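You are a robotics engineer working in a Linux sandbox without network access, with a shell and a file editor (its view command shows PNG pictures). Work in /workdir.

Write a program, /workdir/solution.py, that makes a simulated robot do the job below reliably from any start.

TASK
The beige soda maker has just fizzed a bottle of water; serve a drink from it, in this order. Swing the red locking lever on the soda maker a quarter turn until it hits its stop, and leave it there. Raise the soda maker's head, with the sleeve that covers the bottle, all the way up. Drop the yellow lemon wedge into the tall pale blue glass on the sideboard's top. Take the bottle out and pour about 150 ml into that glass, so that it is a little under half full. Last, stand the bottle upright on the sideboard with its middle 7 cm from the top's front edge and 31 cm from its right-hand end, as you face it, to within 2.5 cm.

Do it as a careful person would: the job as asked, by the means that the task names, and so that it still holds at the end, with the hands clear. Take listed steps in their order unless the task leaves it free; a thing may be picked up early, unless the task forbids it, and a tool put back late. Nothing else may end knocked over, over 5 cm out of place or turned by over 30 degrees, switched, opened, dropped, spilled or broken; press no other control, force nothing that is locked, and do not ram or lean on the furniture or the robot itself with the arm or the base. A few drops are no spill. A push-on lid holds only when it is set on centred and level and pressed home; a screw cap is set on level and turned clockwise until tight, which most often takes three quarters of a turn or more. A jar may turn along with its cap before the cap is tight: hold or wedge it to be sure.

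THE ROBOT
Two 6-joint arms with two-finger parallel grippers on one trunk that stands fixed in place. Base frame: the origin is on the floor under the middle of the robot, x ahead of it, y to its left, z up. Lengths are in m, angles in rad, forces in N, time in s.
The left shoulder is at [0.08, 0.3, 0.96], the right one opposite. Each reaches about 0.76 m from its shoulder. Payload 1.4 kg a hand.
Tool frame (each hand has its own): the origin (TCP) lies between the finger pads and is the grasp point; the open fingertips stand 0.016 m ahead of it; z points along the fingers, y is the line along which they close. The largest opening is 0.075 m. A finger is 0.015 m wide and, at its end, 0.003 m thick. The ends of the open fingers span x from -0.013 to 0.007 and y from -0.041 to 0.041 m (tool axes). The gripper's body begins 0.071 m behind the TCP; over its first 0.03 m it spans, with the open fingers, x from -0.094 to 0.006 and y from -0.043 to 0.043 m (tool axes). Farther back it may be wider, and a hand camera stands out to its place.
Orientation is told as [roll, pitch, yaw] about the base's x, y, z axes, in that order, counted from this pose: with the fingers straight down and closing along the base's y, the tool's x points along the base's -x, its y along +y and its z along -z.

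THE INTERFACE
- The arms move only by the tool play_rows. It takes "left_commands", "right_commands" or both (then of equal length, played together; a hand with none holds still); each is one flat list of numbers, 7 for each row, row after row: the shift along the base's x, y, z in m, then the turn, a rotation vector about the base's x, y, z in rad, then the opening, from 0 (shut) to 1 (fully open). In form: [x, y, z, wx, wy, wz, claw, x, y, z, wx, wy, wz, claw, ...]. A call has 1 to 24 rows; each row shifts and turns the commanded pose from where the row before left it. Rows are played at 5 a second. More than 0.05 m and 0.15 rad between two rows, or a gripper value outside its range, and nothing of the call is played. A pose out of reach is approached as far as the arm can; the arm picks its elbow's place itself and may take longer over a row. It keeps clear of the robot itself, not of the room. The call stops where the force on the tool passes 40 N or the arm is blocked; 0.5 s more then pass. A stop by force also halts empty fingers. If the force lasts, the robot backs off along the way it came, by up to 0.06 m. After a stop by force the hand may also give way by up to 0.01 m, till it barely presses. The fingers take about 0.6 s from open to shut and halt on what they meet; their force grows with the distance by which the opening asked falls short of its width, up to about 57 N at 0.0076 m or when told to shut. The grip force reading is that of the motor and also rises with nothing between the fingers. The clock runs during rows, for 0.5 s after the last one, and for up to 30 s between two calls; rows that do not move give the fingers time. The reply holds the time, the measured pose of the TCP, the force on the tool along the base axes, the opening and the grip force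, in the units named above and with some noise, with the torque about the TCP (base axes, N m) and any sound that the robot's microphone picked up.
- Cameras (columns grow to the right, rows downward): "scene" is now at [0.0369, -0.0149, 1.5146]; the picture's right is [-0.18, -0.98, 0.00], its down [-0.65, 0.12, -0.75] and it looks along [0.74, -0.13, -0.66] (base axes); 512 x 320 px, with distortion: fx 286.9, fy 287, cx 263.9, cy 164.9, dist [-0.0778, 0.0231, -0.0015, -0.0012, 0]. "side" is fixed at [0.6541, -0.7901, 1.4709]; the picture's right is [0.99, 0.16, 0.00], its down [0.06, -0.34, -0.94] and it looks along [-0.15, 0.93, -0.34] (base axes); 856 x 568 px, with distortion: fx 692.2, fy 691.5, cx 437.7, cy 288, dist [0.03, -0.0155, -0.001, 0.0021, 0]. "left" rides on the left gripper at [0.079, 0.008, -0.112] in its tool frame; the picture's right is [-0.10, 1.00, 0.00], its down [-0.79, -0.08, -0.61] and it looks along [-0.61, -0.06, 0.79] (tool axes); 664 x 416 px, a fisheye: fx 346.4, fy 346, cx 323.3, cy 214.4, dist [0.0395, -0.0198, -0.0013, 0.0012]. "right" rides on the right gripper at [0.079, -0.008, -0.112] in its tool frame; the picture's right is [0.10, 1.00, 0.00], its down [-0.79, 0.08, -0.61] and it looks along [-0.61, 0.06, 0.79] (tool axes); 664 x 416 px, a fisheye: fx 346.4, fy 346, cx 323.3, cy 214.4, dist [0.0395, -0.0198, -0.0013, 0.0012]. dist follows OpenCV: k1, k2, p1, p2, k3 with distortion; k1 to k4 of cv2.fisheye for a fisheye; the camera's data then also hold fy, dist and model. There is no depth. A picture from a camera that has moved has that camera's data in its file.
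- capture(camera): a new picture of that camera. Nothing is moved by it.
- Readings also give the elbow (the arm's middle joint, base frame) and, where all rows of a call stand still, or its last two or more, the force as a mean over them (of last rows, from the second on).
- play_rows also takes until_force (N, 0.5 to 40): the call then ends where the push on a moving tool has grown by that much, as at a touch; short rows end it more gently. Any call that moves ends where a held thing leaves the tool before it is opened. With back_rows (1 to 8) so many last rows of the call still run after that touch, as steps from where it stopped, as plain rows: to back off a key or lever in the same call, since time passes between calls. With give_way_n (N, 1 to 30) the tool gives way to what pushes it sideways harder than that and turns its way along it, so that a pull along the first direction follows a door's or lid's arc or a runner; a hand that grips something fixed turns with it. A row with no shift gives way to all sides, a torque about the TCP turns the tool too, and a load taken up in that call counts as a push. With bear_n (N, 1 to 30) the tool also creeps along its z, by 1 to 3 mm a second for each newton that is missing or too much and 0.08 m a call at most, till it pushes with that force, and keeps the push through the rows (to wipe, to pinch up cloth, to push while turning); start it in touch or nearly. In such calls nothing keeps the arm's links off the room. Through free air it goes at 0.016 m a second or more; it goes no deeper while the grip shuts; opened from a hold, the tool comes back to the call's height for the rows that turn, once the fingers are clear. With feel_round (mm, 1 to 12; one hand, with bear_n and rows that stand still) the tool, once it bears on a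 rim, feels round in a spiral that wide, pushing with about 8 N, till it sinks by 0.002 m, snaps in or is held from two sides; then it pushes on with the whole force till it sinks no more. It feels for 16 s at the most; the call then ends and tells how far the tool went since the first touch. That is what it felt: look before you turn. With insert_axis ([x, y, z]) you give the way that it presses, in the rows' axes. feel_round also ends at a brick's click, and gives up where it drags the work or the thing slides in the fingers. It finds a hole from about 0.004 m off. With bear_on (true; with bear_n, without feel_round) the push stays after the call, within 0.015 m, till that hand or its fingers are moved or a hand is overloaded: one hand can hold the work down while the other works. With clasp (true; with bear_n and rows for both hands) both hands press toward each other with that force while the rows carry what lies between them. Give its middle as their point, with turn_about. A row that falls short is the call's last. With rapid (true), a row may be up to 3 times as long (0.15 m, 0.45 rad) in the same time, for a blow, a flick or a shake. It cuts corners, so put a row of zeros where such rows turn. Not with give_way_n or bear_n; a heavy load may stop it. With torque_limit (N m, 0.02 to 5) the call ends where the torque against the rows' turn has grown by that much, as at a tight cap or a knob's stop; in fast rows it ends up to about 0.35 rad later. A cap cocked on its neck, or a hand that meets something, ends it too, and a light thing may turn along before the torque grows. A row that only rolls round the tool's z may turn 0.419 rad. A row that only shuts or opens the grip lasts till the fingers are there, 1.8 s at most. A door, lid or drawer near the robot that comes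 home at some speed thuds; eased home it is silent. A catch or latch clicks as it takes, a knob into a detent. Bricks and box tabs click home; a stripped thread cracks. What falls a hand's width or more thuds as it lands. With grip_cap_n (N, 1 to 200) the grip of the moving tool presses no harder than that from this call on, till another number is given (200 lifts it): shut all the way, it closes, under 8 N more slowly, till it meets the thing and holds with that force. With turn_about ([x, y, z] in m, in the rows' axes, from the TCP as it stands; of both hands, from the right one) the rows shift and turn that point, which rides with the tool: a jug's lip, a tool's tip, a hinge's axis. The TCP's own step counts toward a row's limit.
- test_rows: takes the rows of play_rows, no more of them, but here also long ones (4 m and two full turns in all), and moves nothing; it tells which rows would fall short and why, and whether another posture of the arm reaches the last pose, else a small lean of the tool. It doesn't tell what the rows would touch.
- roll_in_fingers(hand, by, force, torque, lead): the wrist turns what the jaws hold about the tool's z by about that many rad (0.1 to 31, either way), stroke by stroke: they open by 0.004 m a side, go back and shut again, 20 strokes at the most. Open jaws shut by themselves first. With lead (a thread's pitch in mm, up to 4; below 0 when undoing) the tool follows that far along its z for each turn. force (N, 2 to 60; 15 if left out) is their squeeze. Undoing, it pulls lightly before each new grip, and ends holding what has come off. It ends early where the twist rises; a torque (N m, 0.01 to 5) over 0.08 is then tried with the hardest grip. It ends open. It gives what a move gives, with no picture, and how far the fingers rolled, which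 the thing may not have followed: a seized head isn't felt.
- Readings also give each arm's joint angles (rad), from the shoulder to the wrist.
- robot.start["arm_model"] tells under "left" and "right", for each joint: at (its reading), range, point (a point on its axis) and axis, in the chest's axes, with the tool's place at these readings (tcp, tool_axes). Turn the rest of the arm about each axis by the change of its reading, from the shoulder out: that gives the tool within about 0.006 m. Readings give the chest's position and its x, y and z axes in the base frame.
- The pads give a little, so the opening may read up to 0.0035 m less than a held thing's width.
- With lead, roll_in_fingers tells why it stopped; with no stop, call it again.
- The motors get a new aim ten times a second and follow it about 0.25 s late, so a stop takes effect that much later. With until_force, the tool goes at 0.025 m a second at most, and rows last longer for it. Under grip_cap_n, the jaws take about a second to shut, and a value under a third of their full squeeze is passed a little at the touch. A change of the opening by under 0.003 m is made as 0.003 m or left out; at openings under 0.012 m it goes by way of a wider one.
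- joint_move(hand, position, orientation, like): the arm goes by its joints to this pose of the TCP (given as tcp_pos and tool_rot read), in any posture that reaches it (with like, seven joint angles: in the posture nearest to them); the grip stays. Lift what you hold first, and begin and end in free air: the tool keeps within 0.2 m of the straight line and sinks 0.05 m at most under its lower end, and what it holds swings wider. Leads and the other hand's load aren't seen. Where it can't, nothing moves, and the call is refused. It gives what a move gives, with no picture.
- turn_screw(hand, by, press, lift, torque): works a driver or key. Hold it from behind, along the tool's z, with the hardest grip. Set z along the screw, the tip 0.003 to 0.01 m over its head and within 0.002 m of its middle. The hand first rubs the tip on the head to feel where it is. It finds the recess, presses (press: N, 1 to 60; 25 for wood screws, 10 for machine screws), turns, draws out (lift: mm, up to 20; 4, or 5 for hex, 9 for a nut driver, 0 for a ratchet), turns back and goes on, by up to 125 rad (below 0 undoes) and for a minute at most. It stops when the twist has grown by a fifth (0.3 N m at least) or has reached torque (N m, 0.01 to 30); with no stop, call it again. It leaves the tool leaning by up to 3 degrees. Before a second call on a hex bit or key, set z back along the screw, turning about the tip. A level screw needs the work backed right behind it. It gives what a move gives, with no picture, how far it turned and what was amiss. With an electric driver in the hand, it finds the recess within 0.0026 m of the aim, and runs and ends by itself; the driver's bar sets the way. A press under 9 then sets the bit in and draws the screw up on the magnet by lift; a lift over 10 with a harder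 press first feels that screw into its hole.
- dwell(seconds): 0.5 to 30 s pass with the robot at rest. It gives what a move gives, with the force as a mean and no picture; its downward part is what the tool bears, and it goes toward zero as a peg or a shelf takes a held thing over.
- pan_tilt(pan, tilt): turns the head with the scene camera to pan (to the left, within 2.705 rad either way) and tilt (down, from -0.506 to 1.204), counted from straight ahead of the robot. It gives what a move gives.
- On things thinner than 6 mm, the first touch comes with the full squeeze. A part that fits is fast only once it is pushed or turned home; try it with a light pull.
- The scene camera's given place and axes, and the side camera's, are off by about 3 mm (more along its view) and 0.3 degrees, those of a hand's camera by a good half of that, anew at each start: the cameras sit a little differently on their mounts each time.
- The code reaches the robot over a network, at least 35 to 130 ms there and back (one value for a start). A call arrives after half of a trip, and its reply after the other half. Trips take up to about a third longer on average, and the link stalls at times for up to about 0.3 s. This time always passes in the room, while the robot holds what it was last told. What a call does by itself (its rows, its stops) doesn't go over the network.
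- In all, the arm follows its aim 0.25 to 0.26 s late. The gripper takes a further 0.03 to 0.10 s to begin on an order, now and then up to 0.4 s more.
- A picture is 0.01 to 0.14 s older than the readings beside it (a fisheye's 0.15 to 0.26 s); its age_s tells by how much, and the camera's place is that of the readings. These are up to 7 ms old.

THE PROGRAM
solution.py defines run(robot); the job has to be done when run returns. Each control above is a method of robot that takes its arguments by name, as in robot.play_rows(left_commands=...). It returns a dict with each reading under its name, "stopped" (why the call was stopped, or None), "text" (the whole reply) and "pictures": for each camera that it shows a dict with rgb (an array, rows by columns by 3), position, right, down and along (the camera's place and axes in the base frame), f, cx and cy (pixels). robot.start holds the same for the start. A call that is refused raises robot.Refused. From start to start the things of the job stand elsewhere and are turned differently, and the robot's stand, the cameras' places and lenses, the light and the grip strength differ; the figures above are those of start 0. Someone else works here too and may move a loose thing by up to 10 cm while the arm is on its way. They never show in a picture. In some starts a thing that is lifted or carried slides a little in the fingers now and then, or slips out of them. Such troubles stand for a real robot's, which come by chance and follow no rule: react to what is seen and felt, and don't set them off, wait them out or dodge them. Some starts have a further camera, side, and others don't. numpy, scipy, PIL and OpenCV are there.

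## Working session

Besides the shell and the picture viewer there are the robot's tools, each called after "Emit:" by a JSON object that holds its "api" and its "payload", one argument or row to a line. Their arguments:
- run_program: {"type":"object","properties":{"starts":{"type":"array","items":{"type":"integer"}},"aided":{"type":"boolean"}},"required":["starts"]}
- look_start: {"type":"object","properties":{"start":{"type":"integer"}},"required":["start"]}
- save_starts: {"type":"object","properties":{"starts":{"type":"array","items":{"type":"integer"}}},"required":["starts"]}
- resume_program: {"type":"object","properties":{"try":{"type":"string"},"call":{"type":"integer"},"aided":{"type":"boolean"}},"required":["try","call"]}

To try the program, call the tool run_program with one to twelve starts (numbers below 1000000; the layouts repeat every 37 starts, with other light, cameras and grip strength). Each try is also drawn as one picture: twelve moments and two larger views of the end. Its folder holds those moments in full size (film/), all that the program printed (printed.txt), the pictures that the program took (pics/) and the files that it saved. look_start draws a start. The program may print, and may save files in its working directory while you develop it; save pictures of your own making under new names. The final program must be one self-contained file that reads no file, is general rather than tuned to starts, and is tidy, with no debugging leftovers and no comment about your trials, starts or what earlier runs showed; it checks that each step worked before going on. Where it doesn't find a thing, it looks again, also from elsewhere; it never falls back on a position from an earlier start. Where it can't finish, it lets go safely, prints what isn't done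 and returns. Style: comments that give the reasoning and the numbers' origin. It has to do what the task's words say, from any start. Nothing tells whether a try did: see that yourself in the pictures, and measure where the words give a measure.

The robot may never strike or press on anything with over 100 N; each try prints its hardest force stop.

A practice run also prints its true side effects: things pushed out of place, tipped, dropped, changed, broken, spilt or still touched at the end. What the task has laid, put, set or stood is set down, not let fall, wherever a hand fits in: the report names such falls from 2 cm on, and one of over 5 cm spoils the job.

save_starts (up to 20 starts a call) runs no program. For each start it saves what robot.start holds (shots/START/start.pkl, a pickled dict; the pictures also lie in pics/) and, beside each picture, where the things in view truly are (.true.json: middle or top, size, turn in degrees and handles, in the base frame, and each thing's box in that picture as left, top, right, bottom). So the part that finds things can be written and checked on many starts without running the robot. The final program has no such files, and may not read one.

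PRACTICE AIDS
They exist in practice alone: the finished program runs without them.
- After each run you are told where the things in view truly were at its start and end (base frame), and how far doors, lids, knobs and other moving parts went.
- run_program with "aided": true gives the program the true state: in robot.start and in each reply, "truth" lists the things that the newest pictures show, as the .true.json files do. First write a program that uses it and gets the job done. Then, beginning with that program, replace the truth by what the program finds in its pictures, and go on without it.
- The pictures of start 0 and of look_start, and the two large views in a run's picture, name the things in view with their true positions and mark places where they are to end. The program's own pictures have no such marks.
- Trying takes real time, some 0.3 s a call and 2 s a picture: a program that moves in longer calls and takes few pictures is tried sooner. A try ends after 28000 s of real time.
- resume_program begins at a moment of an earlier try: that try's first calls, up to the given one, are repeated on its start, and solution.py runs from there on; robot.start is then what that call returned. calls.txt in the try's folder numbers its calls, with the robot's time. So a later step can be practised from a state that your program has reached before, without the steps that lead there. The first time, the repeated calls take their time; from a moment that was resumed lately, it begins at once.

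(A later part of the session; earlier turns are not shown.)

```bash
cd /workdir; cat src/40_finding.py src/50_workplace.py
```

```text
# ---------------------------------------------------------------- finding things

HEAD_CAMERA_ERROR = np.repeat([0.003, deg(0.3)], 3)  # as the robot's description gives it
# Outlines that fit score 0.6 to 0.85; laid over something else they score under 0.55.
GOOD_FIT = 0.56


def edge_match(view, solids, parts=None):
    """How well the outline of the solids, or of some of them, lies on the picture's edges as it stands (0 to 1)."""
    line = Outline(view, solids, 3.0)
    u, v = np.round(line.pixels).astype(int).T
    match = view.edges()[line.kinds, v, u][np.isin(line.names, list(parts or solids))]
    return float(match.sum() / (len(match) + 8))


def is_red(view):
    """The flag's pixels. Wood has as much green as lies midway between its red and blue; the flag has far less."""
    return (view.tones[..., 2] < -0.4) & (view.tones[..., 1] > 1.2)


def is_yellow(view):
    """The lemon's pixels: they have far more green than wood has, and less blue."""
    return (view.tones[..., 2] > 0.38) & (view.tones[..., 1] > 1.5)


def find_maker(view):
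    """The maker and the camera's error, or None. The red flag tells about where it is, the outline the rest."""
    guesses = []
    for blob in view.blobs(is_red(view), 10)[:5]:
        flag = view.on_level(blob.mean(0), PIVOT[2])
        if np.hypot(*flag[:2]) < 1.2 and view.ray(blob.mean(0))[2] < 0:
            for yaw in np.arctan2(flag[1], flag[0]) + deg(np.arange(-80, 81, 8)):
                x = np.r_[(flag - about(2, yaw) @ (PIVOT + FLAG.mean(0)))[:2], yaw]
                guesses.append((edge_match(view, Maker(*x).solids()), np.r_[x, np.zeros(6)]))
    fits = [settle(view, lambda x: as_seen(Maker(*x[:3]).solids(), view.eye, x[3:]), guess, guess,
                   np.r_[0.02, 0.02, 0.15, HEAD_CAMERA_ERROR])
            for _, guess in sorted(guesses, key=lambda guess: -guess[0])[:3]]
    best = max(fits, key=lambda fit: fit.score, default=Fit(None))
    return (Maker(*best.x[:3]), best.x[3:]) if best.score > GOOD_FIT else None


def find_top(view, maker):
    """The top's front right corner, facing as the top does, or None. It lies where the wood's colour ends."""
    def tones_at(frame, a, b, z):
        pixels = view.pixel(frame.place(np.stack(np.broadcast_arrays(a[:, None], b, z), -1)))
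        return view.sample(pixels)[..., 1], view.shows(pixels)

    def first_end(tones, seen):
        """Along the first axis: the index at which the wood ends in most columns, and the share of these."""
        wood, both = np.abs(tones - colour) < 0.55, seen[:-4] & seen[4:]
        on_top = np.logical_and.accumulate((wood & seen).sum(1) >= 0.15 * seen.sum(1))  # the floor is of wood, too
        ends = on_top[:-4] * (wood[:-4] & ~wood[4:] & both).sum(1) / (both.sum(1) + 15)
        near = np.nonzero((ends > 0.6 * ends.max()) & (np.abs(np.arange(len(ends)) - ends.argmax()) < 4))[0]
        return np.average(near, weights=ends[near]) + 2 if len(near) else 0, ends.max()

    tones, seen = tones_at(maker, np.arange(-0.17, -0.08, 0.01), np.arange(-0.15, 0.35, 0.01), TOP)
    if not seen.any():
        return None
    colour, step, fronts = np.median(tones[seen]), 0.003, []
    # The slab's front face is of the same wood, so that the colour ends at its lower edge.
    for turned in deg(np.arange(-30, 30.1, 1.0)):
        frame = Frame(*maker.origin[:2], maker.yaw + turned)
        k, share = first_end(*tones_at(frame, np.arange(-0.1, -0.5, -step), np.arange(-0.2, 0.6, 0.008), TOP - SLAB))
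        fronts.append((share, turned, -0.1 - k * step))
    share, turned, front = np.transpose(fronts)
    weights = np.maximum(share - 0.8 * share.max(), 1e-9)
    frame = Frame(*maker.origin[:2], maker.yaw + np.average(turned, weights=weights))
    front = np.average(front, weights=weights)
    tones, seen = tones_at(frame, front + np.arange(0.03, 0.47, 0.004), np.arange(-0.08, -0.8, -step), TOP)
    k, end_share = first_end(tones.T, seen.T)
    if min(share.max(), end_share) < 0.3:
        return None
    end = -0.08 - k * step
    end += max(end - frame.local(view.eye)[1], 0) * SLAB / (view.eye[2] - TOP)  # from beyond, the end's face shows too
    return Frame(*frame.place([front, end, 0])[:2], frame.yaw)


def find_glass(view, spots):
    """The glass's foot, sought at these spots, or None. It is bluer than whatever is seen on either side of it."""
    across = np.cross(UP, unit((spots - view.eye) * [1, 1, 0]))
    offsets = GLASS_R * np.array([-1.35, -0.55, 0, 0.55, 1.35])
    heights = TOP + np.arange(0.015, 0.13, 0.015)
    pixels = view.pixel(spots[:, None, None] + heights[:, None, None] * UP + offsets[:, None] * across[:, None, None])
    warmth = view.sample(pixels.reshape(len(spots), -1, 2))[..., 1].reshape(pixels.shape[:-1])
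    step = np.clip(warmth[..., [0, 4]].min(-1) - warmth[..., 1:4].max(-1), -0.2, 0.3)
    bluer = (step * view.shows(pixels).all(-1)).mean(1)
    fits = [Fit(None)]
    while bluer.max() > 0.05 and len(fits) < 4:
        guess = spots[bluer.argmax(), :2]
        bluer[np.linalg.norm(spots[:, :2] - guess, axis=1) < 0.04] = 0
        fits.append(settle(view, lambda x: moved(GLASS, np.r_[x, 0]), guess, guess, np.full(2, 0.02), spacing=2.0))
    best = max(fits, key=lambda fit: fit.score)
    return np.r_[best.x, 0] if best.score > GOOD_FIT else None


def floor_colours(view, glass):
    """How warm the colour is at spots on the glass's floor. A wedge makes some of them warmer by 0.15 to 0.5."""
    steps = np.arange(-0.022, 0.023, 0.002)
    spots = [[x, y, GLASS_FLOOR + 0.002] for x in steps for y in steps if np.hypot(x, y) < 0.022]
    return view.sample(view.pixel(glass + spots)[None])[0, :, 1]


def find_lemon(view, may_lie_at):
    """The wedge as it lies on the top, or None: a yellow patch of its size, turned as the patch is drawn out."""
    def patch_of(frame):
        solid = frame.place(LEMON)
        m = cv2.moments(view.pixel(solid[view.rim(solid)]).astype(np.float32))
        return m["m00"], np.array([[m["m10"], m["m01"]], [m["mu20"] - m["mu02"], 2 * m["mu11"]]]) / m["m00"]

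    for blob in view.blobs(is_yellow(view), 12):
        middle, spread = blob.mean(0), np.cov(blob.T)
        spot = view.on_level(middle, LEMON_Z)
        if view.ray(middle)[2] > -0.05 or not may_lie_at(spot):
            continue
        drawn_out = [spread[0, 0] - spread[1, 1], 2 * spread[0, 1]]
        frame = min((Frame(*spot[:2], yaw) for yaw in deg(np.arange(0, 180, 4))),
                    key=lambda frame: np.linalg.norm(patch_of(frame)[1][1] - drawn_out))
        area, (centre, _) = patch_of(frame)
        if 0.45 < len(blob) / area < 2.2:
            return Frame(*(2 * spot - view.on_level(centre, LEMON_Z))[:2], frame.yaw)
    return None


# The maker's moving parts: their solids, and the values that they may take.
MOVING = {"lever": (["flag"], deg(np.arange(0, 91, 3))), "lift": (list(MAKER_HEAD), np.arange(0, 0.136, 0.003))}


def fit_moving(view, maker, name, shift, twist):
    """Fit the camera's error and, as a seventh number, the maker's lever or lift. It may not be as expected."""
    parts, values = MOVING[name]
    spread, fits = np.r_[np.repeat([shift, twist], 3) / 2, 3 * values[1]], []

    def shape(x):
        return as_seen(maker.changed(**{name: x[6]}).solids(), view.eye, x)

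    for left_out in ([], parts):
        error = camera_error(view, {k: v for k, v in maker.solids().items() if k not in left_out}, shift, twist).x
        match = np.array([edge_match(view, shape(np.r_[error, value]), parts) for value in values])
        peaks = sorted(np.nonzero(match == maximum_filter(match, 3))[0], key=lambda k: -match[k])[:3]
        fits += [settle(view, shape, guess, guess, spread) for guess in (np.r_[error, values[k]] for k in peaks)]
        best = max(fits, key=lambda fit: fit.score + fit.part(parts[0]))
        if best.score > GOOD_FIT and abs(best.x[6] - getattr(maker, name)) < 2 * values[1]:
            break
    return best


def find_near(view, solids, foot, within):
    """The foot of a round thing that stands about there, or None."""
    reach = int(within * view.f / np.linalg.norm(foot + 0.1 * UP - view.eye)) + 4
    steps = within / 2 * np.array(list(itertools.product((0, -1, 1), repeat=2)))
    fit = seek(view, lambda x: moved(solids, np.r_[x, foot[2]]), foot[:2] + steps, np.full(2, within), reach)
    is_there = fit.score > GOOD_FIT and np.linalg.norm(fit.x - foot[:2]) < 1.3 * within
    return np.r_[fit.x, foot[2]] if is_there else None


def unrolled(view, axis, radii, heights):
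    """The brightness on a round wall, by height and by angle from its point nearest the camera; those angles."""
    angles = deg(np.arange(-180, 180, 3))
    around = np.array([heading(azimuth(view.eye - axis) + angle) for angle in angles])
    pixels = view.pixel(axis * [1, 1, 0] + np.multiply.outer(radii + 0 * heights, around) + heights[:, None, None] * UP)
    return np.where(view.shows(pixels), view.sample(pixels)[..., 0], np.nan), np.abs(angles)


def bottle_holds(view, foot):
    """The ml in the standing bottle, or None. It looks some 9% brighter below the water's line than above it."""
    heights = foot[2] + np.arange(0.03, SHOULDER_H, 0.001)
    wall, angles = unrolled(view, foot, BOTTLE_R - 0.001, heights)
    step = np.nan_to_num(np.clip(wall[:-8] - wall[8:], -0.1, 0.1))[:, angles < deg(55)].mean(1)
    peak = (step > 0.7 * step.max()) & (np.abs(np.arange(len(step)) - step.argmax()) < 10)
    if step.max() < 0.06:
        return None
    return 1e6 * np.pi * (BOTTLE_R - 0.001) ** 2 * (heights[4:-4][peak].mean() - foot[2] - 0.002)


def water_in(view, glass):
    """The ml in the glass, or None. The water's edge is a dark line on both walls, with brighter water under it.

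    The wedge hides it below 0.035 m. Edges seen through the empty glass score under 0.02, water over 0.026."""
    heights = np.arange(TOP + 0.025, RIM - 0.02, 0.0005)
    wall, angles = unrolled(view, glass, glass_inside(heights), heights)
    wall = gaussian_filter(wall, (1.6, 1.5), mode=("nearest", "wrap"))
    under, at, over = wall[:-14], wall[7:-7], wall[14:]
    step = np.nan_to_num(np.clip(under - at, -0.04, 0.04))
    line = np.nan_to_num(np.clip(np.minimum(under, over) - at, -0.03, 0.03))
    far = line[:, angles > deg(115)].mean(1)  # seen through the water, the far line lies 1 to 3 mm lower
    score = (step + line)[:, angles < deg(55)].mean(1) + np.max([np.roll(far, k) for k in (2, 4, 6)], 0)
    score[heights[7:-7] < TOP + 0.035] = 0
    return glass_holds(heights[7:-7][score.argmax()]) if score.max() > 0.023 else None


# ---------------------------------------------------------------- the workplace

# How far a hand's camera may be off (m, rad): in a new posture, and a short move after a fix.
FAR_OFF, NEARLY_RIGHT = (0.012, 0.05), (0.005, 0.02)


class Workplace:
    """What is known of the things, and the two arms that work on them."""

    def __init__(self, robot):
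        self.robot, self.readings = robot, dict(robot.start)
        self.arms = [Arm(robot, self.readings, side) for side in SIDE]
        self.parked = set()
        self.head_error = np.zeros(6)
        self.maker = self.top = self.glass = self.filter = None
        self.glass_floor = None      # its colours when the glass was last seen from the head
        self.bottle = None           # its foot, while it stands
        self.grip = None             # how it sits in the hand
        self.slides = 0              # how often it was seen to have slid there
        self.fill = None             # the ml in the bottle
        self.poured = 0.0            # the ml in the glass
        self.lemon_served = False
        self.lift_force = 13.5       # N: the maker's head slides from about 13 N on
        self.plan = self.pick = None  # the plan under way, and the one by which the wedge was picked up
        self.failed = []             # the plans that went wrong in this step

    def holder(self, name):
        return next((arm for arm in self.arms if arm.holds == name), None)

    def other(self, arm):
        return next(other for other in self.arms if other is not arm)

    def bottle_is_inside(self):
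        return self.bottle is not None and np.linalg.norm(self.bottle - self.maker.place(BASE_TOP * UP)) < 0.005

    def under(self, point):
        """The spot under the point, on the maker's base or else on the top."""
        spot = point * [1, 1, 0] + TOP * UP
        return spot + (BASE_TOP - TOP) * UP * (distance_to(self.maker.body_blocks()[:1], spot + 0.005 * UP) < 0)

    # ------------------------------------------------------------ looking from the head

    def picture(self, camera="scene"):
        view = View(self.robot.capture(camera=camera)["pictures"][camera])
        if camera == "scene":
            view.correct(self.head_error[:3], turn(self.head_error[3:]))
        for arm in self.arms:
            arm.hide_in(view)
        return view

    def look_for(self, name, finder):
        """What the finder makes of a picture; if need be with the arms away, the head turned, or from the side."""
        found = finder(self.picture())
        if found is None:
            self.park(*self.arms)
            found = finder(self.picture())
        pan, tilt = self.readings["head pan, tilt"]
        turns = 0
        for left, down in ((0.35, 0), (-0.35, 0), (0, 0.25), (0.8, 0), (-0.8, 0)):
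            if found is None:
                self.robot.pan_tilt(pan=pan + left, tilt=min(tilt + down, 1.2))
                found, turns = finder(self.picture()), turns + 1
        if turns and self.maker:
            self.robot.pan_tilt(pan=pan, tilt=tilt)
        if found is None and "side" in self.robot.start["pictures"]:
            found = finder(self.picture("side"))
        if found is None:
            raise Trouble(f"{name} isn't to be seen")
        return found

    def survey(self):
        self.maker, self.head_error = self.look_for("the soda maker", find_maker)
        self.bottle = self.maker.place(BASE_TOP * UP)
        self.top = self.look_for("the sideboard's corner", lambda view: find_top(view, self.maker))
        self.fill = self.look_for("the water in the bottle", lambda view: bottle_holds(view, self.bottle))
        self.locate_glass()
        self.filter = find_near(self.picture(), FILTER, self.maker.place([0.08, 0.24, TOP]), 0.08)

    def is_free(self, spots):
        """Which spots lie on the top, in front of or beside the maker, where a loose thing may be."""
        (a, b, _), (depth, along_top, _) = self.maker.local(spots).T, self.top.local(spots).T
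        return (depth > 0) & (depth < TOP_DEPTH) & (along_top > 0) & (b < 0.5) & ((np.abs(b) > 0.07) | (a < -0.07))

    def locate_glass(self):
        steps = np.arange(0.03, 1.0, 0.008)
        spots = self.top.place([[a, b, 0] for a in steps[steps < TOP_DEPTH] for b in steps])
        a, b, _ = self.maker.local(spots).T
        spots = spots[self.is_free(spots) & ((b < 0) | (a < -0.09))]  # the water filter on the left is blue, too

        def finder(view):
            foot = find_glass(view, spots)
            return None if foot is None else (foot, floor_colours(view, foot))

        last, self.glass = self.glass, None
        try:
            last, self.glass_floor = self.look_for("the glass", finder)
        finally:
            self.glass = last

    def locate_maker(self):
        """Pushes shuffle the maker by some millimetres, and the bottle in it."""
        inside = self.bottle_is_inside()

        def finder(view):
            steps = np.array(list(itertools.product((0, -0.015, 0.015), (0,), (0, -0.1, 0.1))))
            fit = seek(view, lambda x: self.maker.changed(x=x[0], y=x[1], yaw=x[2]).solids(inside),
                       np.r_[self.maker.origin[:2], self.maker.yaw] + steps, np.array([0.02, 0.02, 0.15]), 40)
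            return fit.x if fit.score > GOOD_FIT and len(fit.hits) > 100 else None

        x, y, yaw = self.look_for("the soda maker", finder)
        self.maker = self.maker.changed(x=x, y=y, yaw=yaw)
        if inside:
            self.bottle = self.maker.place(BASE_TOP * UP)

    def read_lever(self):
        """The head's camera reads it to within 8 degrees. That tells a lever gone astray, but not one at its stop."""
        fit = fit_moving(self.picture(), self.maker, "lever", *HEAD_CAMERA_ERROR[2:4])
        if min(fit.score, fit.part("flag")) > GOOD_FIT + 0.1 and abs(fit.x[6] - self.maker.lever) > deg(13):
            self.maker.lever = float(np.clip(fit.x[6], 0, deg(80)))

    def locate_bottle(self):
        """It is sought where it was let go, and then as far off as someone may have moved it."""
        def finder(view):
            for within, z in itertools.product((0.04, 0.11), {self.bottle[2]: 0, TOP: 0}):
                foot = find_near(view, BOTTLE, self.bottle * [1, 1, 0] + z * UP, within)
                if foot is not None and self.under(foot)[2] == z and self.top.local(foot)[:2].min() > 0:
                    if distance_to(self.blocks("bottle", "top", "base"), foot + 0.01 * UP) > BOTTLE_R / 2:
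                        return foot
            return None

        self.bottle = self.look_for("the bottle", finder)

    def look_round(self):
        """With the empty hands out of the way, see anew how the maker and the glass stand."""
        self.park(*(arm for arm in self.arms if not arm.holds))
        self.locate_maker()
        self.read_lever()
        self.locate_glass()

    # ------------------------------------------------------------ moving

    def blocks(self, *without):
        """What the arms keep clear of. Until the glass is found, it may stand anywhere ahead."""
        maker, top, parts = self.maker, self.top, {}
        if maker:
            base, *body = maker.body_blocks()
            parts.update(base=[base], body=body, head=maker.head_blocks(), lever=maker.lever_blocks())
            # Other appliances stand to its left. If the nearest, a water filter with a tap, isn't seen, room is left.
            parts["others"] = [block(maker.place([0.22, 1.165, 0]), maker.yaw, 0.25, 1.0, 0, 1.3)]
        if self.filter is not None:
            tap = self.filter - 0.1 * heading(maker.yaw)
            parts["others"] = [post(self.filter, 0.09, TOP, 1.23), block(tap, maker.yaw, 0.035, 0.02, 0.98, 1.07)]
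        if top:
            parts["top"] = [block(top.place([0.5, 1.0, 0]), top.yaw, 0.5, 1.0, 0, TOP)]
            parts["wall"] = [block(top.place([TOP_DEPTH + 0.5, 0, 0]), top.yaw, 0.5, 3.0, 0, 3.0)]
            far_left = top.local(maker.origin)[1] + 1.4
            parts["others"].append(block(top.place([0.6, far_left, 0]), top.yaw, 0.5, 1.0, 0, 1.3))
        if self.bottle is not None:
            parts["bottle"] = bottle_blocks(self.bottle)
        parts["glass"] = [block([2.3, 0], 0, 2.0, 3.0, 0, RIM - 0.03) if self.glass is None
                          else post(self.glass, GLASS_R + 0.004, TOP, RIM)]
        return [row for name, rows in parts.items() if name not in without for row in rows]

    def choose(self, plans, room, **options):
        """The best plan, or None. One that is much like a plan that went wrong costs more."""
        for old, plan in itertools.product(self.failed, plans):
            if plan.arm is old.arm:
                plan.cost += 0.3 * np.exp(-np.linalg.norm(plan.poses[0][1] - old.poses[0][1]) / 0.3)
        return best_plan(plans, room, **options)

    def travel(self, arm, pose, gap=None):
        """Take one hand to a pose in free air. The other waits aside, so that the two never meet."""
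        self.park(self.other(arm))
        self.go(arm, pose, gap)

    def go(self, arm, pose, gap=None):
        self.parked.discard(arm)
        way = find_way(arm, arm.meant(), pose, max(arm.gap(), gap or 0), self.blocks())
        if way is None:
            raise Trouble(f"the {arm.side} hand has no clear way")
        if gap is not None:
            arm.opening = gap / FULL_GAP
        if arm.holds == "bottle":
            arm.carry(thinned(arm.meant(), way))
        else:
            arm.follow(way, 0.2, rest=1)

    def park(self, *arms):
        """Draw these arms in above the things, and swing them out of the head's view."""
        for arm in arms:
            if arm not in self.parked:
                p, R = arm.meant()
                if p[2] < RIM - 0.05 and arm.holds != "bottle":
                    arm.follow([(p + 0.06 * UP, R)], 0.2)
                ahead = bearing(arm.side, self.maker.origin) if self.maker else 0.0
                swing = np.clip(ahead + SIDE[arm.side] * deg(70), deg(-80), deg(80))
                height, pitch = (1.27, GRIP_PITCH) if arm.holds == "bottle" else (1.12, -0.3)
                self.go(arm, (mount(arm.side) * [1, 1, 0] + 0.36 * heading(swing) + height * UP, aim(swing, pitch)))
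                self.parked.add(arm)

    def back_off(self):
        """After trouble, give up what has slipped out, and take each empty hand out the way it came."""
        for arm in self.arms:
            if arm.has_lost_it():
                if arm.holds == "bottle":
                    self.bottle = self.under(arm.pose()[0])
                arm.let_go(0.04)
            if arm not in self.parked and arm.holds != "bottle":
                if not arm.holds and arm.opening == 0 and arm.gap() > 0.007:
                    arm.let_go(FULL_GAP)
                pose = arm.pose()
                tight = clearance(arm.side, [pose], arm.balls(arm.gap()), self.blocks())[0] < 0.03
                arm.follow([backed(pose, 0.08 * tight)], 0.06, push=0 * UP)

    # ------------------------------------------------------------ looking from the hands

    def fix(self, arm, off=NEARLY_RIGHT, solids=None):
        """Correct the arm by a picture of the maker, or of other solids. Returns whether they were made out."""
        view = arm.look()
        fit = camera_error(view, solids or self.maker.solids(self.bottle_is_inside()), *off)
        if fit.score < GOOD_FIT or len(fit.hits) < 60:
            return False
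        arm.learn(view, fit.x)
        return True

    def fix_by_glass(self, arm, off=FAR_OFF):
        """Correct the arm by the glass. A correction that is too large for the arm means that the glass was moved."""
        known, before = (arm.error, arm.spans), arm.pose()[0]
        if not self.fix(arm, off, moved(GLASS, self.glass)) or np.linalg.norm(arm.pose()[0] - before) > 3 * off[0]:
            arm.error, arm.spans = known
            raise Trouble("the glass isn't where it was seen")

    def measure(self, arm, name, expected, off=NEARLY_RIGHT):
        """Correct the arm, and read the maker's lever or lift. Returns the reading and its uncertainty.

        From close by, the head may hide the part. So a second look is taken from farther back."""
        parts, values = MOVING[name]
        for back in (0, 0.07):
            if back:
                arm.follow([backed(arm.meant(), back, 0.4)], 0.08, rest=1)
            view = arm.look()
            for off in {off: 0, FAR_OFF: 0}:
                fit = fit_moving(view, self.maker.changed(**{name: expected}), name, *off)
                if fit.score > GOOD_FIT and fit.part(parts[0]) > 0.35:
                    arm.learn(view, fit.x)
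                    return float(np.clip(fit.x[6], 0, values[-1])), fit.error[6]
        raise Trouble(f"the maker's {name} can't be made out")

    def stand_off(self, plan):
        """Take the hand to where it points at the plan's first pose, and an error of 0.04 m does no harm."""
        poses = [plan.backed(by) for by in (0.06, 0.08, 0.1, 0.12, 0.15)]
        gaps = np.minimum(plan.gaps(self.blocks(), poses), 0.04)
        self.plan = plan
        self.travel(plan.arm, poses[gaps.argmax()], plan.gap)

    def approach(self, plan):
        """Take the hand to the plan's first pose. The arm is corrected far off, and again 0.03 m short of it."""
        arm = plan.arm
        self.stand_off(plan)
        if not self.fix(arm, FAR_OFF):
            raise Trouble(f"the {arm.side} hand can't make out the maker")
        if arm.spare(plan.poses).min() < min(plan.spare / 2, 0.004):
            self.plan = None  # the plan wasn't at fault
            raise Trouble(f"the {arm.side} arm is shorter than it reads")
        arm.follow([plan.backed(0.03)], 0.07)
        arm.trim(0.003)
        self.fix(arm)
        arm.follow([plan.poses[0]], 0.04)
        arm.trim(0.0012)
```

```bash
cd /workdir; cat src/60_maker.py src/70_lemon.py
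```

```text
# ---------------------------------------------------------------- the lever
# A fingertip pushes the flag round. It takes about 0.05 N m.

QUARTER, LEVER_TORQUE = np.pi / 2, 0.05


def lever_stroke(arm, maker, R, gap, finger, radius, end, dip, cost):
    """The tip pushes the flag's long end away (radius above 0), or sweeps its short end aside (below 0).

    The tip's innermost corner keeps that radius, and its lowest one dips that far below the flag's top.
    None if another part of the finger would touch near the shaft."""
    skin = np.vstack([finger_points(gap, sign, np.arange(0.016, -0.04, -0.004), 4)
                      for sign in ((1, -1) if gap == 0 else (finger,))])
    tip, skin = skin[skin[:, 2] > 0.015] @ R.T, skin @ R.T
    height = tip[:, 2].min() + dip - 0.012
    skin = skin[np.abs(skin[:, 2] - height) < 0.013]
    angles = np.linspace(min(maker.lever, end - 0.2), end, 6)
    ways = np.sign(radius) * about(2, maker.yaw + angles)[:, :, 0]
    outward = np.cross(ways, UP)
    shift = abs(radius) - (tip @ outward.T).min(0)
    radii = skin @ outward.T + shift
    ahead = np.where(np.abs(np.sign(radius) * radii - 0.006) < 0.026, skin @ ways.T, -1.0)  # beside the flag
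    touch = np.average(radii, 0, np.exp((ahead - ahead.max(0)) / 0.001))
    if touch.min() < 0.7 * abs(radius):
        return None
    places = maker.place(PIVOT) - height * UP + shift[:, None] * outward - (ahead.max(0) + 0.004)[:, None] * ways
    places = [places[0] - 0.007 * ways[0], *places, places[-1] - 0.009 * ways[-1]]
    return Plan(arm, gap, [(p, R) for p in places], cost, rise=0.2, angles=angles, tip=tip.mean(0) @ R,
                pushes=LEVER_TORQUE / np.minimum(touch, 0.025)[:, None] * ways)


def lever_plans(work, tight):
    """Where the hand doesn't get all the way round the long end, the short end has to finish the turn."""
    maker, plans, step = work.maker, [], 1 if tight else 2
    pivot = maker.place(PIVOT)
    strokes = [(0.019, 90, 0.01, 0.0), (0.014, 90, 0.01, 0.25)]  # radius, end, dip and cost
    if maker.lever < deg(42):
        strokes += [(0.019, 62, 0.01, 0.5), (0.019, 52, 0.01, 0.6), (0.014, 52, 0.01, 0.75)]
        strokes += [(0.011, 48, 0.007, 1.1)] * tight
    else:
        strokes += [(-0.010, 90, 0.01, 0.1)] + [(-0.010, 90, 0.007, 0.35), (-0.013, 90, 0.007, 0.7)] * tight
    for arm, off, pitch, roll in itertools.product(work.arms, deg(np.arange(-30, 41, 5 * step)),
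                                                   deg(np.arange(0, 28, 4.5 * step)), deg(np.arange(-90, 91, 15 * step))):
        R = aim(bearing(arm.side, pivot) + off, pitch, roll)
        if arm.spare([(pivot - 0.045 * R[:, 2], R)])[0] > 0:
            awkward = 0.1 * abs(off) + 0.2 * pitch
            plans += [lever_stroke(arm, maker, R, gap, finger, radius, deg(end), dip, cost + awkward + gap)
                      for gap, finger in ((0, 1), (FULL_GAP, 1), (FULL_GAP, -1)) for radius, end, dip, cost in strokes]
    return [plan for plan in plans if plan]


def plan_lever(work):
    """At the end of the arms' reach, more postures are tried, and smaller holds on the flag."""
    blocks = work.blocks("lever")

    def room(plan):
        stroke, balls = plan.poses[1:-1], plan.arm.balls(plan.gap)
        least = plan.gaps(blocks, stroke).min()
        if least > 0:
            passing = [(plan.angles[k], [plan.backed(by, k) for by in (0, 0.015, 0.03)], balls) for k in (0, -1)]
            passing += [(angle, [pose], balls[balls[:, 2] < 0]) for angle, pose in zip(plan.angles, stroke)]
            for angle, poses, own in passing:
                least = min(least, gaps_to(work.maker.changed(lever=angle).lever_blocks(), poses, own).min() + 0.004)
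            least = min(least, plan.way_in(blocks), plan.way_in(blocks, -1))
        return least

    plan = work.choose(lever_plans(work, False), room, least_spare=0.012)
    return plan if plan and plan.cost < 1.2 else work.choose(lever_plans(work, True), room, least_spare=0.001)


def swing_lever(work):
    plan = plan_lever(work)
    if not plan:
        raise Trouble("no hand gets at the lever")
    work.approach(plan)
    arm, (_, *stroke, after), end = plan.arm, plan.poses, plan.angles[-1]
    arm.push_at, rows = plan.tip, []
    for (p, R), push in zip(stroke, plan.pushes):
        rows += arm.rows_through([(p, R)], 0.04, push)
    if end == QUARTER:  # a little farther and 1.5 N harder, to be sure of the stop
        rows += arm.rows_through([(p + 0.002 * unit(push), R)], 0.04, push + 1.5 * unit(push)) + [STILL] * 2
    arm.play(rows + arm.rows_through([(p, R)], 0.04, 0 * UP) + arm.rows_through([after], 0.04) + [STILL])
    arm.follow([plan.backed(0.07, -1)], 0.08, rest=1)
    angle, doubt = work.measure(arm, "lever", end)
    work.maker.lever = QUARTER if end == QUARTER and is_at_stop(angle, doubt) else min(angle, deg(80))
    if work.maker.lever < end - deg(9):
        raise Trouble("the lever didn't go far enough")


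def is_at_stop(angle, doubt):
    return angle > QUARTER - deg(3) - min(2 * doubt, deg(10))


# ---------------------------------------------------------------- the head
# It sticks at the bottom harder than the soft wrist can lift, and a harder pull would tip the maker.
# So the fingers first squeeze it up against the open latch. From there a finger under its tab lifts it.

LOOSE = 0.008  # from this lift on, it sticks no more


def plan_squeeze(work):
    """The upper finger has to lie over the latch, the lower under the head, and neither near the fizz button.

    They close upright: on a slant, they would drag the latch along, and the lever off its stop."""
    maker, plans = work.maker, []
    latch = maker.place([[a, PIVOT[1], LATCH_TOP] for a in (0.013, 0.02, 0.027)])
    underside = maker.place([[a, -0.031, HEAD_UNDERSIDE] for a in np.arange(-0.02, 0.04, 0.005)])
    tips = maker.place([[a, b, (LATCH_TOP + HEAD_UNDERSIDE) / 2] for a in np.arange(0.01, 0.055, 0.003)
                        for b in np.arange(-0.044, -0.015, 0.002)])
    button = post(maker.place([0.005, 0, 0]), 0.022, 1.15, 1.2)  # with the way that it rises
    near = [button, maker.lever_blocks()[0], post(maker.origin, 0.0233, 1.08, 1.13), *maker.body_blocks()[1:]]
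    fingers = np.vstack([finger_points(gap, sign, [0.016, 0.002, -0.012, -0.03], 3)
                         for gap in (FULL_GAP, 0.056) for sign in (1, -1)])
    for yaw, roll in itertools.product(deg(np.arange(-10, 91, 5)), (QUARTER, -QUARTER)):
        R = aim(maker.yaw + yaw, 0, roll)
        P = tips - 0.016 * R[:, 2]
        hold = np.min([inside_finger((spots - P[:, None]) @ R).max(1) for spots in (latch, underside)], 0)
        margin = np.minimum(hold, distance_to(near, P[:, None] + fingers @ R.T).min(1) - 0.001)
        if margin.max() > 0:
            cost = np.exp(-margin.max() / 0.004)
            plans += [Plan(arm, FULL_GAP, [(P[margin.argmax()], R)], cost, margin=margin.max()) for arm in work.arms]
    blocks = work.blocks()
    return work.choose(plans, lambda plan: plan.way_in(blocks), wanted=0.003)


def squeeze_head(work):
    plan = plan_squeeze(work)
    if not plan:
        raise Trouble("no hand gets at the maker's head")
    work.approach(plan)
    arm, (p, R) = plan.arm, plan.poses[0]
    # The jaws stop at 0.058 m while it sticks, and at the head's own 0.042 m once it has come loose.
    for force in (28, 40, 55):
        arm.set_gap(0, grip_cap_n=force)
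        arm.play([STILL] * 4)
        if arm.gap() < 0.052:
            break
    lift = float(np.clip(0.056 - arm.gap(), 0, 0.015))
    # Should the upper finger rub on the latch as it lets go, then the way that keeps the lever at its stop.
    p = p + lift / 2 * UP - 0.008 * heading(work.maker.yaw + QUARTER)
    arm.follow([(p, R)], 0.05)
    arm.let_go(FULL_GAP)
    arm.follow([backed((p, R), 0.07)], 0.07, rest=1)
    work.maker.lift = lift
    work.maker.lift = work.measure(arm, "lift", lift)[0]
    if work.maker.lift < LOOSE:
        raise Trouble("the maker's head didn't come loose")
    with contextlib.suppress(Trouble):  # from here the flag may be hard to make out
        angle, doubt = work.measure(arm, "lever", QUARTER)
        if not is_at_stop(angle, doubt):
            work.maker.lever = min(angle, deg(80))


def plan_lift(work):
    """With the hand on its side, the lower fingertip goes under the tab."""
    maker, plans = work.maker, []
    for arm, yaw, pitch, roll in itertools.product(work.arms, deg(np.arange(-40, 41, 10)), deg([0, 10]), deg([90, -90])):
        R = aim(maker.yaw + yaw, pitch, roll)
        tip = np.array([-0.003, -np.sign(R[2, 1]) * FULL_GAP / 2, 0.016])
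        poses = [(maker.place([-0.056 - 0.006 * abs(np.sin(yaw)), 0, TAB_UNDERSIDE + lift]) - R @ tip, R)
                 for lift in (maker.lift - 0.011, maker.lift, HEAD_TRAVEL)]
        plans.append(Plan(arm, FULL_GAP, poses, 0.4 * yaw ** 2 + 0.3 * pitch, tip=tip))
    low, high = work.blocks(), work.blocks("head")
    return work.choose(plans, lambda plan: min(plan.way_in(low), plan.gaps(high, between(*plan.poses[1:], 0.035)).min()),
                       wanted=0.003, least_spare=0.012)


def lift_head(work):
    plan = plan_lift(work)
    if not plan:
        raise Trouble("no hand gets under the maker's tab")
    work.approach(plan)
    arm, (_, under, (top, R)) = plan.arm, plan.poses
    arm.push_at, arm.heard = plan.tip - [0, 0, 0.008], ""
    # The push bends the arm by some 0.14 m. It is built up and taken off within one call, since the
    # robot would take the arm for blocked. Once moving, the head runs some 0.02 m ahead of the hand.
    end = max(top[2] - 0.02, under[0][2] + 0.005) * UP + top * [1, 1, 0]
    rows = arm.rows_through([under], 0.2, work.lift_force * UP) + arm.rows_through([(end, R)], 0.06) + [STILL] * 2
    work.lift_force += 1.2  # for the next go, should this one fall short
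    arm.play(rows + arm.rows_through([(end - 0.01 * UP, R)], 0.2, 0 * UP) + [STILL])
    p = arm.meant()[0] - max(arm.miss()[0][2], 0) * UP
    work.maker.lift = HEAD_TRAVEL if "click" in arm.heard else work.maker.lift + max(p[2] - under[0][2], 0)
    arm.follow([(p, R), backed((p, R), 0.09)], 0.08, rest=1)
    work.maker.lift = work.measure(arm, "lift", work.maker.lift, FAR_OFF)[0]
    if work.maker.lift < HEAD_TRAVEL - 0.005:
        raise Trouble("the maker's head didn't go all the way up")
    work.maker.lift = HEAD_TRAVEL
    work.look_round()


# ---------------------------------------------------------------- the lemon wedge

WEDGE_WIDTH = 0.014
PINCH = np.array([0.0, 0.0, 0.011])  # where the wedge's middle is held, in the tool frame
GENTLE = 5                           # N: soft food keeps a dent from 7 N on


def wedge_balls(way):
    """The held wedge, lying along that direction of the tool frame."""
    return np.array([[*(PINCH + t * way), WEDGE_WIDTH / 2 + 0.001] for t in (-0.016, 0, 0.016)])


def lowest_tip(R, gap):
    """The middle of the fingertips' lowest corners, in the tool frame."""
    corners = np.vstack([finger_points(gap, sign, [0.016]) for sign in (1, -1)])
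    return np.average(corners, 0, np.exp(-corners @ R[2] / 0.0005))


def pinching(spot, R):
    """The pose at which the fingers touch the top on either side of a wedge on that spot."""
    return (spot - R @ PINCH) * [1, 1, 0] + (TOP - lowest_tip(R, WEDGE_WIDTH) @ R[2]) * UP, R


def pick_plans(arm, lemon):
    """The fingers close level and across the wedge, as its ends are pointed. If it lies askew, they turn it."""
    plans, lengthwise = [], heading(lemon.yaw)
    for off, pitch, roll in itertools.product(deg(np.arange(-50, 51, 10)), deg([-85, -70, -55, -42, -30]),
                                              deg(np.arange(-90, 91, 15))):
        R = aim(bearing(arm.side, lemon.origin) + off, pitch, roll)
        slope, askew = np.arcsin(abs(R[2, 1])), np.arcsin(min(abs(level(R[:, 1]) @ lengthwise), 1))
        if slope < deg(22) and askew < deg(38):
            cost = 4 * slope ** 2 + 2 * askew ** 2 + 0.1 * abs(off) + 0.15 * abs(pitch + deg(55)) + 0.05 * abs(roll)
            p, _ = pinching(lemon.origin, R)
            plans.append(Plan(arm, 0.05 + 0.03 * np.sin(askew), [(p, R), (p + 0.035 * UP, R)], cost,
                              way=unit(lengthwise @ R * [1, 0, 1])))
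    return plans


def room_to_pick(work, plan):
    """The fingers alone may touch the top."""
    balls = plan.arm.balls(plan.gap)
    over_top = gaps_to(work.blocks("bottle", "base", "glass"), plan.poses, balls[balls[:, 2] < -0.03]).min()
    way_in = [backed((plan.poses[0][0] + 0.035 * UP, plan.poses[0][1]), by) for by in (0, 0.06)]
    return min(over_top, plan.gaps(work.blocks("top"), plan.poses + way_in).min()) - 0.004


def plan_drop(work, arm, wedge):
    """The wedge hangs over the glass's middle, as upright as may be, with it and the fingers just above the rim."""
    plans = []
    for off, pitch in itertools.product(deg(np.arange(-30, 31, 10)), deg(np.arange(-70, -9, 10))):
        R = aim(bearing(arm.side, work.glass) + off, pitch)
        lowest = min((wedge[:, :3] @ R[2] - wedge[:, 3]).min(), (finger_points(0.04, 1) @ R[2]).min())
        p = work.glass - R @ PINCH * [1, 1, 0] + (RIM + 0.01 - lowest) * UP
        lying = np.linalg.norm((R @ (wedge[-1, :3] - wedge[0, :3]))[:2])
        plans.append(Plan(arm, 0.04, [(p, R)], 0.2 * abs(off) + 6 * lying + 0.3 * abs(pitch + deg(30))))
    blocks = work.blocks()
    return work.choose(plans, lambda plan: plan.gaps(blocks, [plan.poses[0], backed(plan.poses[0], 0.05)]).min())


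def plan_pick(work, lemon):
    """A hand that also reaches the glass comes first, since another has to pass the wedge on."""
    plans = []
    for arm in work.arms:
        drop = plan_drop(work, arm, wedge_balls(np.array([0.7, 0, 0.7])))
        for plan in pick_plans(arm, lemon):
            plan.cost += drop.cost if drop else 2.5
            plans.append(plan)
    return work.choose(plans, lambda plan: room_to_pick(work, plan), wanted=0.01)


def plan_pull(work, lemon):
    """Where no hand can pinch the wedge, a fingertip draws it in by its nearer end, which also turns it.

    Far off, only the lower finger of a flat hand gets there. It bears on the wedge, which follows by friction."""
    plans, blocks = [], work.blocks("top")
    for arm, off, far in itertools.product(work.arms, deg(np.arange(-30, 31, 10)), (0.05, 0.075, 0.1, 0.125)):
        ahead, lengthwise = heading(bearing(arm.side, lemon.origin) + off), heading(lemon.yaw)
        spot = lemon.origin - 0.017 * np.copysign(1, lengthwise @ ahead) * lengthwise + 0.019 * ahead + TOP * UP
        end = lemon.origin - (far - 0.012) * ahead + LEMON_Z * UP
        if work.top.local(end)[0] < 0.035 or distance_to(blocks, end) < 0.02:
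            continue
        left = max(np.linalg.norm((end - mount(arm.side))[:2]) - 0.6, 0)  # from 0.6 m on, few pinches are in reach
        for pitch, roll, gap in itertools.product(deg([-55, -42, -32, -26]), deg([-90, -60, 0, 60, 90]), (0, FULL_GAP)):
            R = aim(azimuth(ahead), pitch, roll)
            tip, cost = lowest_tip(R, gap), 0.3 * abs(off) + 2 * far + 8 * left + 0.5 * pitch + 0.1 * abs(roll) + gap
            plans.append(Plan(arm, gap, [(spot - by * ahead - R @ tip, R) for by in (0, far)], cost, tip=tip))
    return work.choose(plans, lambda plan: room_to_pick(work, plan), wanted=0.01)


def lemon_on_top(work, view):
    def may_lie_at(spot):
        # Seen through the glass, a wedge in it seems to lie behind it.
        return work.is_free(spot[None])[0] and not view.cover(work.glass + GLASS["clear glass"], 2)[
            tuple(np.clip(view.pixel(spot), 0, [view.width - 1, view.height - 1]).astype(int)[::-1])]

    return find_lemon(view, may_lie_at)


def touch_down(arm, pose):
    """Lower the fingertips until the top holds them back, which shows as a lag behind their goal."""
    for depth in (0.007, 0.012, 0.017, 0.023):
        arm.follow([(pose[0] - depth * UP, pose[1])], 0.05, rest=1)
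        lag = -arm.miss()[0][2]
        if lag > 0.004:
            return pose[0] - (depth - lag) * UP, pose[1]
    raise Trouble("the fingers don't meet the top")


def sight_lemon(arm, spot, leeway):
    """The wedge's place as this hand sees it. Looking at a slant, it tells its bearing better than its distance."""
    view = arm.look()
    seen = find_lemon(view, lambda there: np.linalg.norm((there - spot)[:2]) < 0.15)
    if seen:
        ahead, steep = level(spot - view.eye), -unit(spot + LEMON_Z * UP - view.eye)[2]
        shift = seen.origin - spot
        shift -= (1 - steep) * (shift @ ahead) * ahead
        if np.linalg.norm(shift) < leeway:
            return spot + shift
    raise Trouble("the lemon wedge isn't where it was seen")


def face_maker(work, arm, near, gap):
    """Pointing down, a hand's camera sees too little of the maker. So it looks at that first, from close by."""
    toward = work.maker.place([0.05, 0, 0]) - near
    plans = [Plan(arm, gap, [(near + up * UP - back * level(toward), aim(yaw, deg(-30)))],
                  wrap(yaw - azimuth(toward)) ** 2 + 2 * (up + back))
             for yaw in bearing(arm.side, near) + deg(np.arange(-50, 51, 10))
             for up in (0.04, 0.08, 0.13) for back in (0.03, 0.07, 0.12)]
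    blocks = work.blocks()
    plan = best_plan(plans, lambda plan: plan.gaps(blocks).min() - 0.03, 0.01)
    if plan:
        work.travel(arm, plan.poses[0], gap)
        work.fix(arm, FAR_OFF)


def reach_down(work, plan, lemon):
    """Set the fingertips on the top at the plan's first pose, as put right by two looks at the wedge."""
    arm, (p, R), work.plan = plan.arm, plan.poses[0], plan
    start = backed((p + 0.06 * UP, R), 0.05)
    face_maker(work, arm, start[0], plan.gap)
    work.travel(arm, start, plan.gap)
    spot = sight_lemon(arm, lemon.origin, 0.03)
    arm.follow([(p + spot - lemon.origin + 0.03 * UP, R)], 0.08)
    arm.trim(0.002)
    return touch_down(arm, (p + sight_lemon(arm, spot, 0.015) - lemon.origin, R))


def pull_lemon(work, plan, lemon):
    arm, (p, R) = plan.arm, reach_down(work, plan, lemon)
    end, arm.push_at = p + plan.poses[1][0] - plan.poses[0][0], plan.tip
    arm.play(arm.rows_through([(p, R)], 0.05, -1.5 * UP) + arm.rows_through([(end, R)], 0.04) + [STILL]
             + arm.rows_through([(end + 0.06 * UP, R)], 0.08, 0 * UP))
    work.park(arm)


def pick_lemon(work, plan, lemon):
    work.pick, arm, (p, R) = plan, plan.arm, reach_down(work, plan, lemon)
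    # On a slope, the lower finger rises as it closes. The hand follows only while it leans on the top.
    sink = (plan.gap - WEDGE_WIDTH) / 2 * abs(R[2, 1])
    if arm.meant()[0][2] > p[2] - sink - 0.004:
        arm.follow([(p - (sink + 0.005) * UP, R)], 0.05)
    arm.set_gap(0, grip_cap_n=GENTLE)
    arm.play([STILL] * 2)
    if 0.007 < arm.gap() < WEDGE_WIDTH + 0.009:
        arm.holds, arm.load = "wedge", wedge_balls(plan.way)
    else:
        arm.let_go(plan.gap)
    arm.follow([(p + 0.07 * UP, R)], 0.08, rest=1)
    if not arm.holds or arm.has_lost_it():
        raise Trouble("the fingers missed the lemon wedge")


def plan_handover(work, arm):
    """A place to lay the wedge where the other hand gets it, pointing the way that hand comes."""
    pick, other, plans = work.pick, work.other(arm), []
    for a, b, turned in itertools.product((0.04, 0.08, 0.12), np.arange(0.1, 0.7, 0.04), deg(np.arange(-90, 91, 15))):
        spot, R = work.top.place([a, b, 0]), about(2, turned) @ pick.poses[0][1]
        toward = bearing(other.side, spot)
        spare = other.spare([pinching(spot, aim(toward, deg(-50)))])[0]
        cost = np.exp(-max(spare, 0) / 0.03) + np.sin(azimuth(R @ pick.way) - toward) ** 2 + 0.1 * abs(turned)
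        p, _ = pinching(spot, R)
        if spare > 0.01 and distance_to(work.blocks("top"), spot + LEMON_Z * UP) > 0.06:
            plans.append(Plan(arm, pick.gap, [(p, R), (p + 0.06 * UP, R)], cost))
    return work.choose(plans, lambda plan: room_to_pick(work, plan), wanted=0.01)


def lay_lemon_down(work, plan):
    arm, (p, R) = plan.arm, plan.poses[0]
    work.plan = plan
    work.travel(arm, (p + 0.06 * UP, R))
    arm.follow([(p + 0.025 * UP, R)], 0.08)
    arm.trim(0.002)
    p, R = touch_down(arm, (p, R))
    arm.follow([(p, R)], 0.05)
    arm.let_go(plan.gap)
    arm.follow([(p + 0.07 * UP, R)], 0.08)
    work.park(arm)


def drop_lemon(work, plan):
    """Correct the hand by the glass from a little short of it, then open the fingers over it."""
    arm, (p, R) = plan.arm, plan.poses[0]
    work.plan, ahead = plan, level(R[:, 2])
    looks = [Plan(arm, 0.02, [(work.glass - back * ahead + (RIM + up) * UP, aim(azimuth(ahead), deg(pitch)))],
                  abs(up - 0.05) + abs(back - 0.09) + 0.005 * abs(pitch + 35))
             for back in (0.09, 0.12, 0.15) for up in (0.05, 0.07, 0.09) for pitch in (-45, -35, -25)]
    blocks = work.blocks()
    look = best_plan(looks, lambda look: look.gaps(blocks).min() - 0.025, 0.01)
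    if not look:
        raise Trouble("the hand can't look at the glass")
    work.travel(arm, look.poses[0])
    work.fix_by_glass(arm)
    arm.follow([(p + 0.015 * UP - 0.04 * ahead, R)], 0.1, rest=1)
    work.fix_by_glass(arm, NEARLY_RIGHT)
    arm.follow([(p + 0.01 * UP, R)], 0.05)
    arm.trim(0.003)
    arm.follow([(p, R)], 0.05, rest=1)
    if arm.has_lost_it():
        raise Trouble("the lemon wedge slipped out")
    arm.let_go(arm.gap() + 0.025)
    arm.follow([(p + 0.03 * UP - 0.08 * ahead, R)], 0.1)
    work.park(arm)


def serve_lemon(work):
    if not work.holder("wedge"):
        lemon = work.look_for("the lemon wedge", lambda view: lemon_on_top(work, view))
        if plan := plan_pick(work, lemon):
            pick_lemon(work, plan, lemon)
        elif plan := plan_pull(work, lemon):
            return pull_lemon(work, plan, lemon)
        else:
            raise Trouble("no hand gets at the lemon wedge")
    arm = work.holder("wedge")
    plan = plan_drop(work, arm, arm.load)
    if not plan:
        plan = plan_handover(work, arm)
        if not plan:
            raise Trouble("the lemon wedge can't be brought to the glass")
        return lay_lemon_down(work, plan)
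    drop_lemon(work, plan)
    empty = work.glass_floor
    work.locate_glass()
    if np.subtract(*np.percentile(work.glass_floor - empty, [85, 15])) < 0.1:
        try:
            work.look_for("the lemon wedge", lambda view: lemon_on_top(work, view))
        except Trouble:
            print("The lemon wedge was let go over the glass, but is to be seen neither in it nor beside it.")
        else:
            raise Trouble("the lemon wedge fell beside the glass")
    work.lemon_served = True
```

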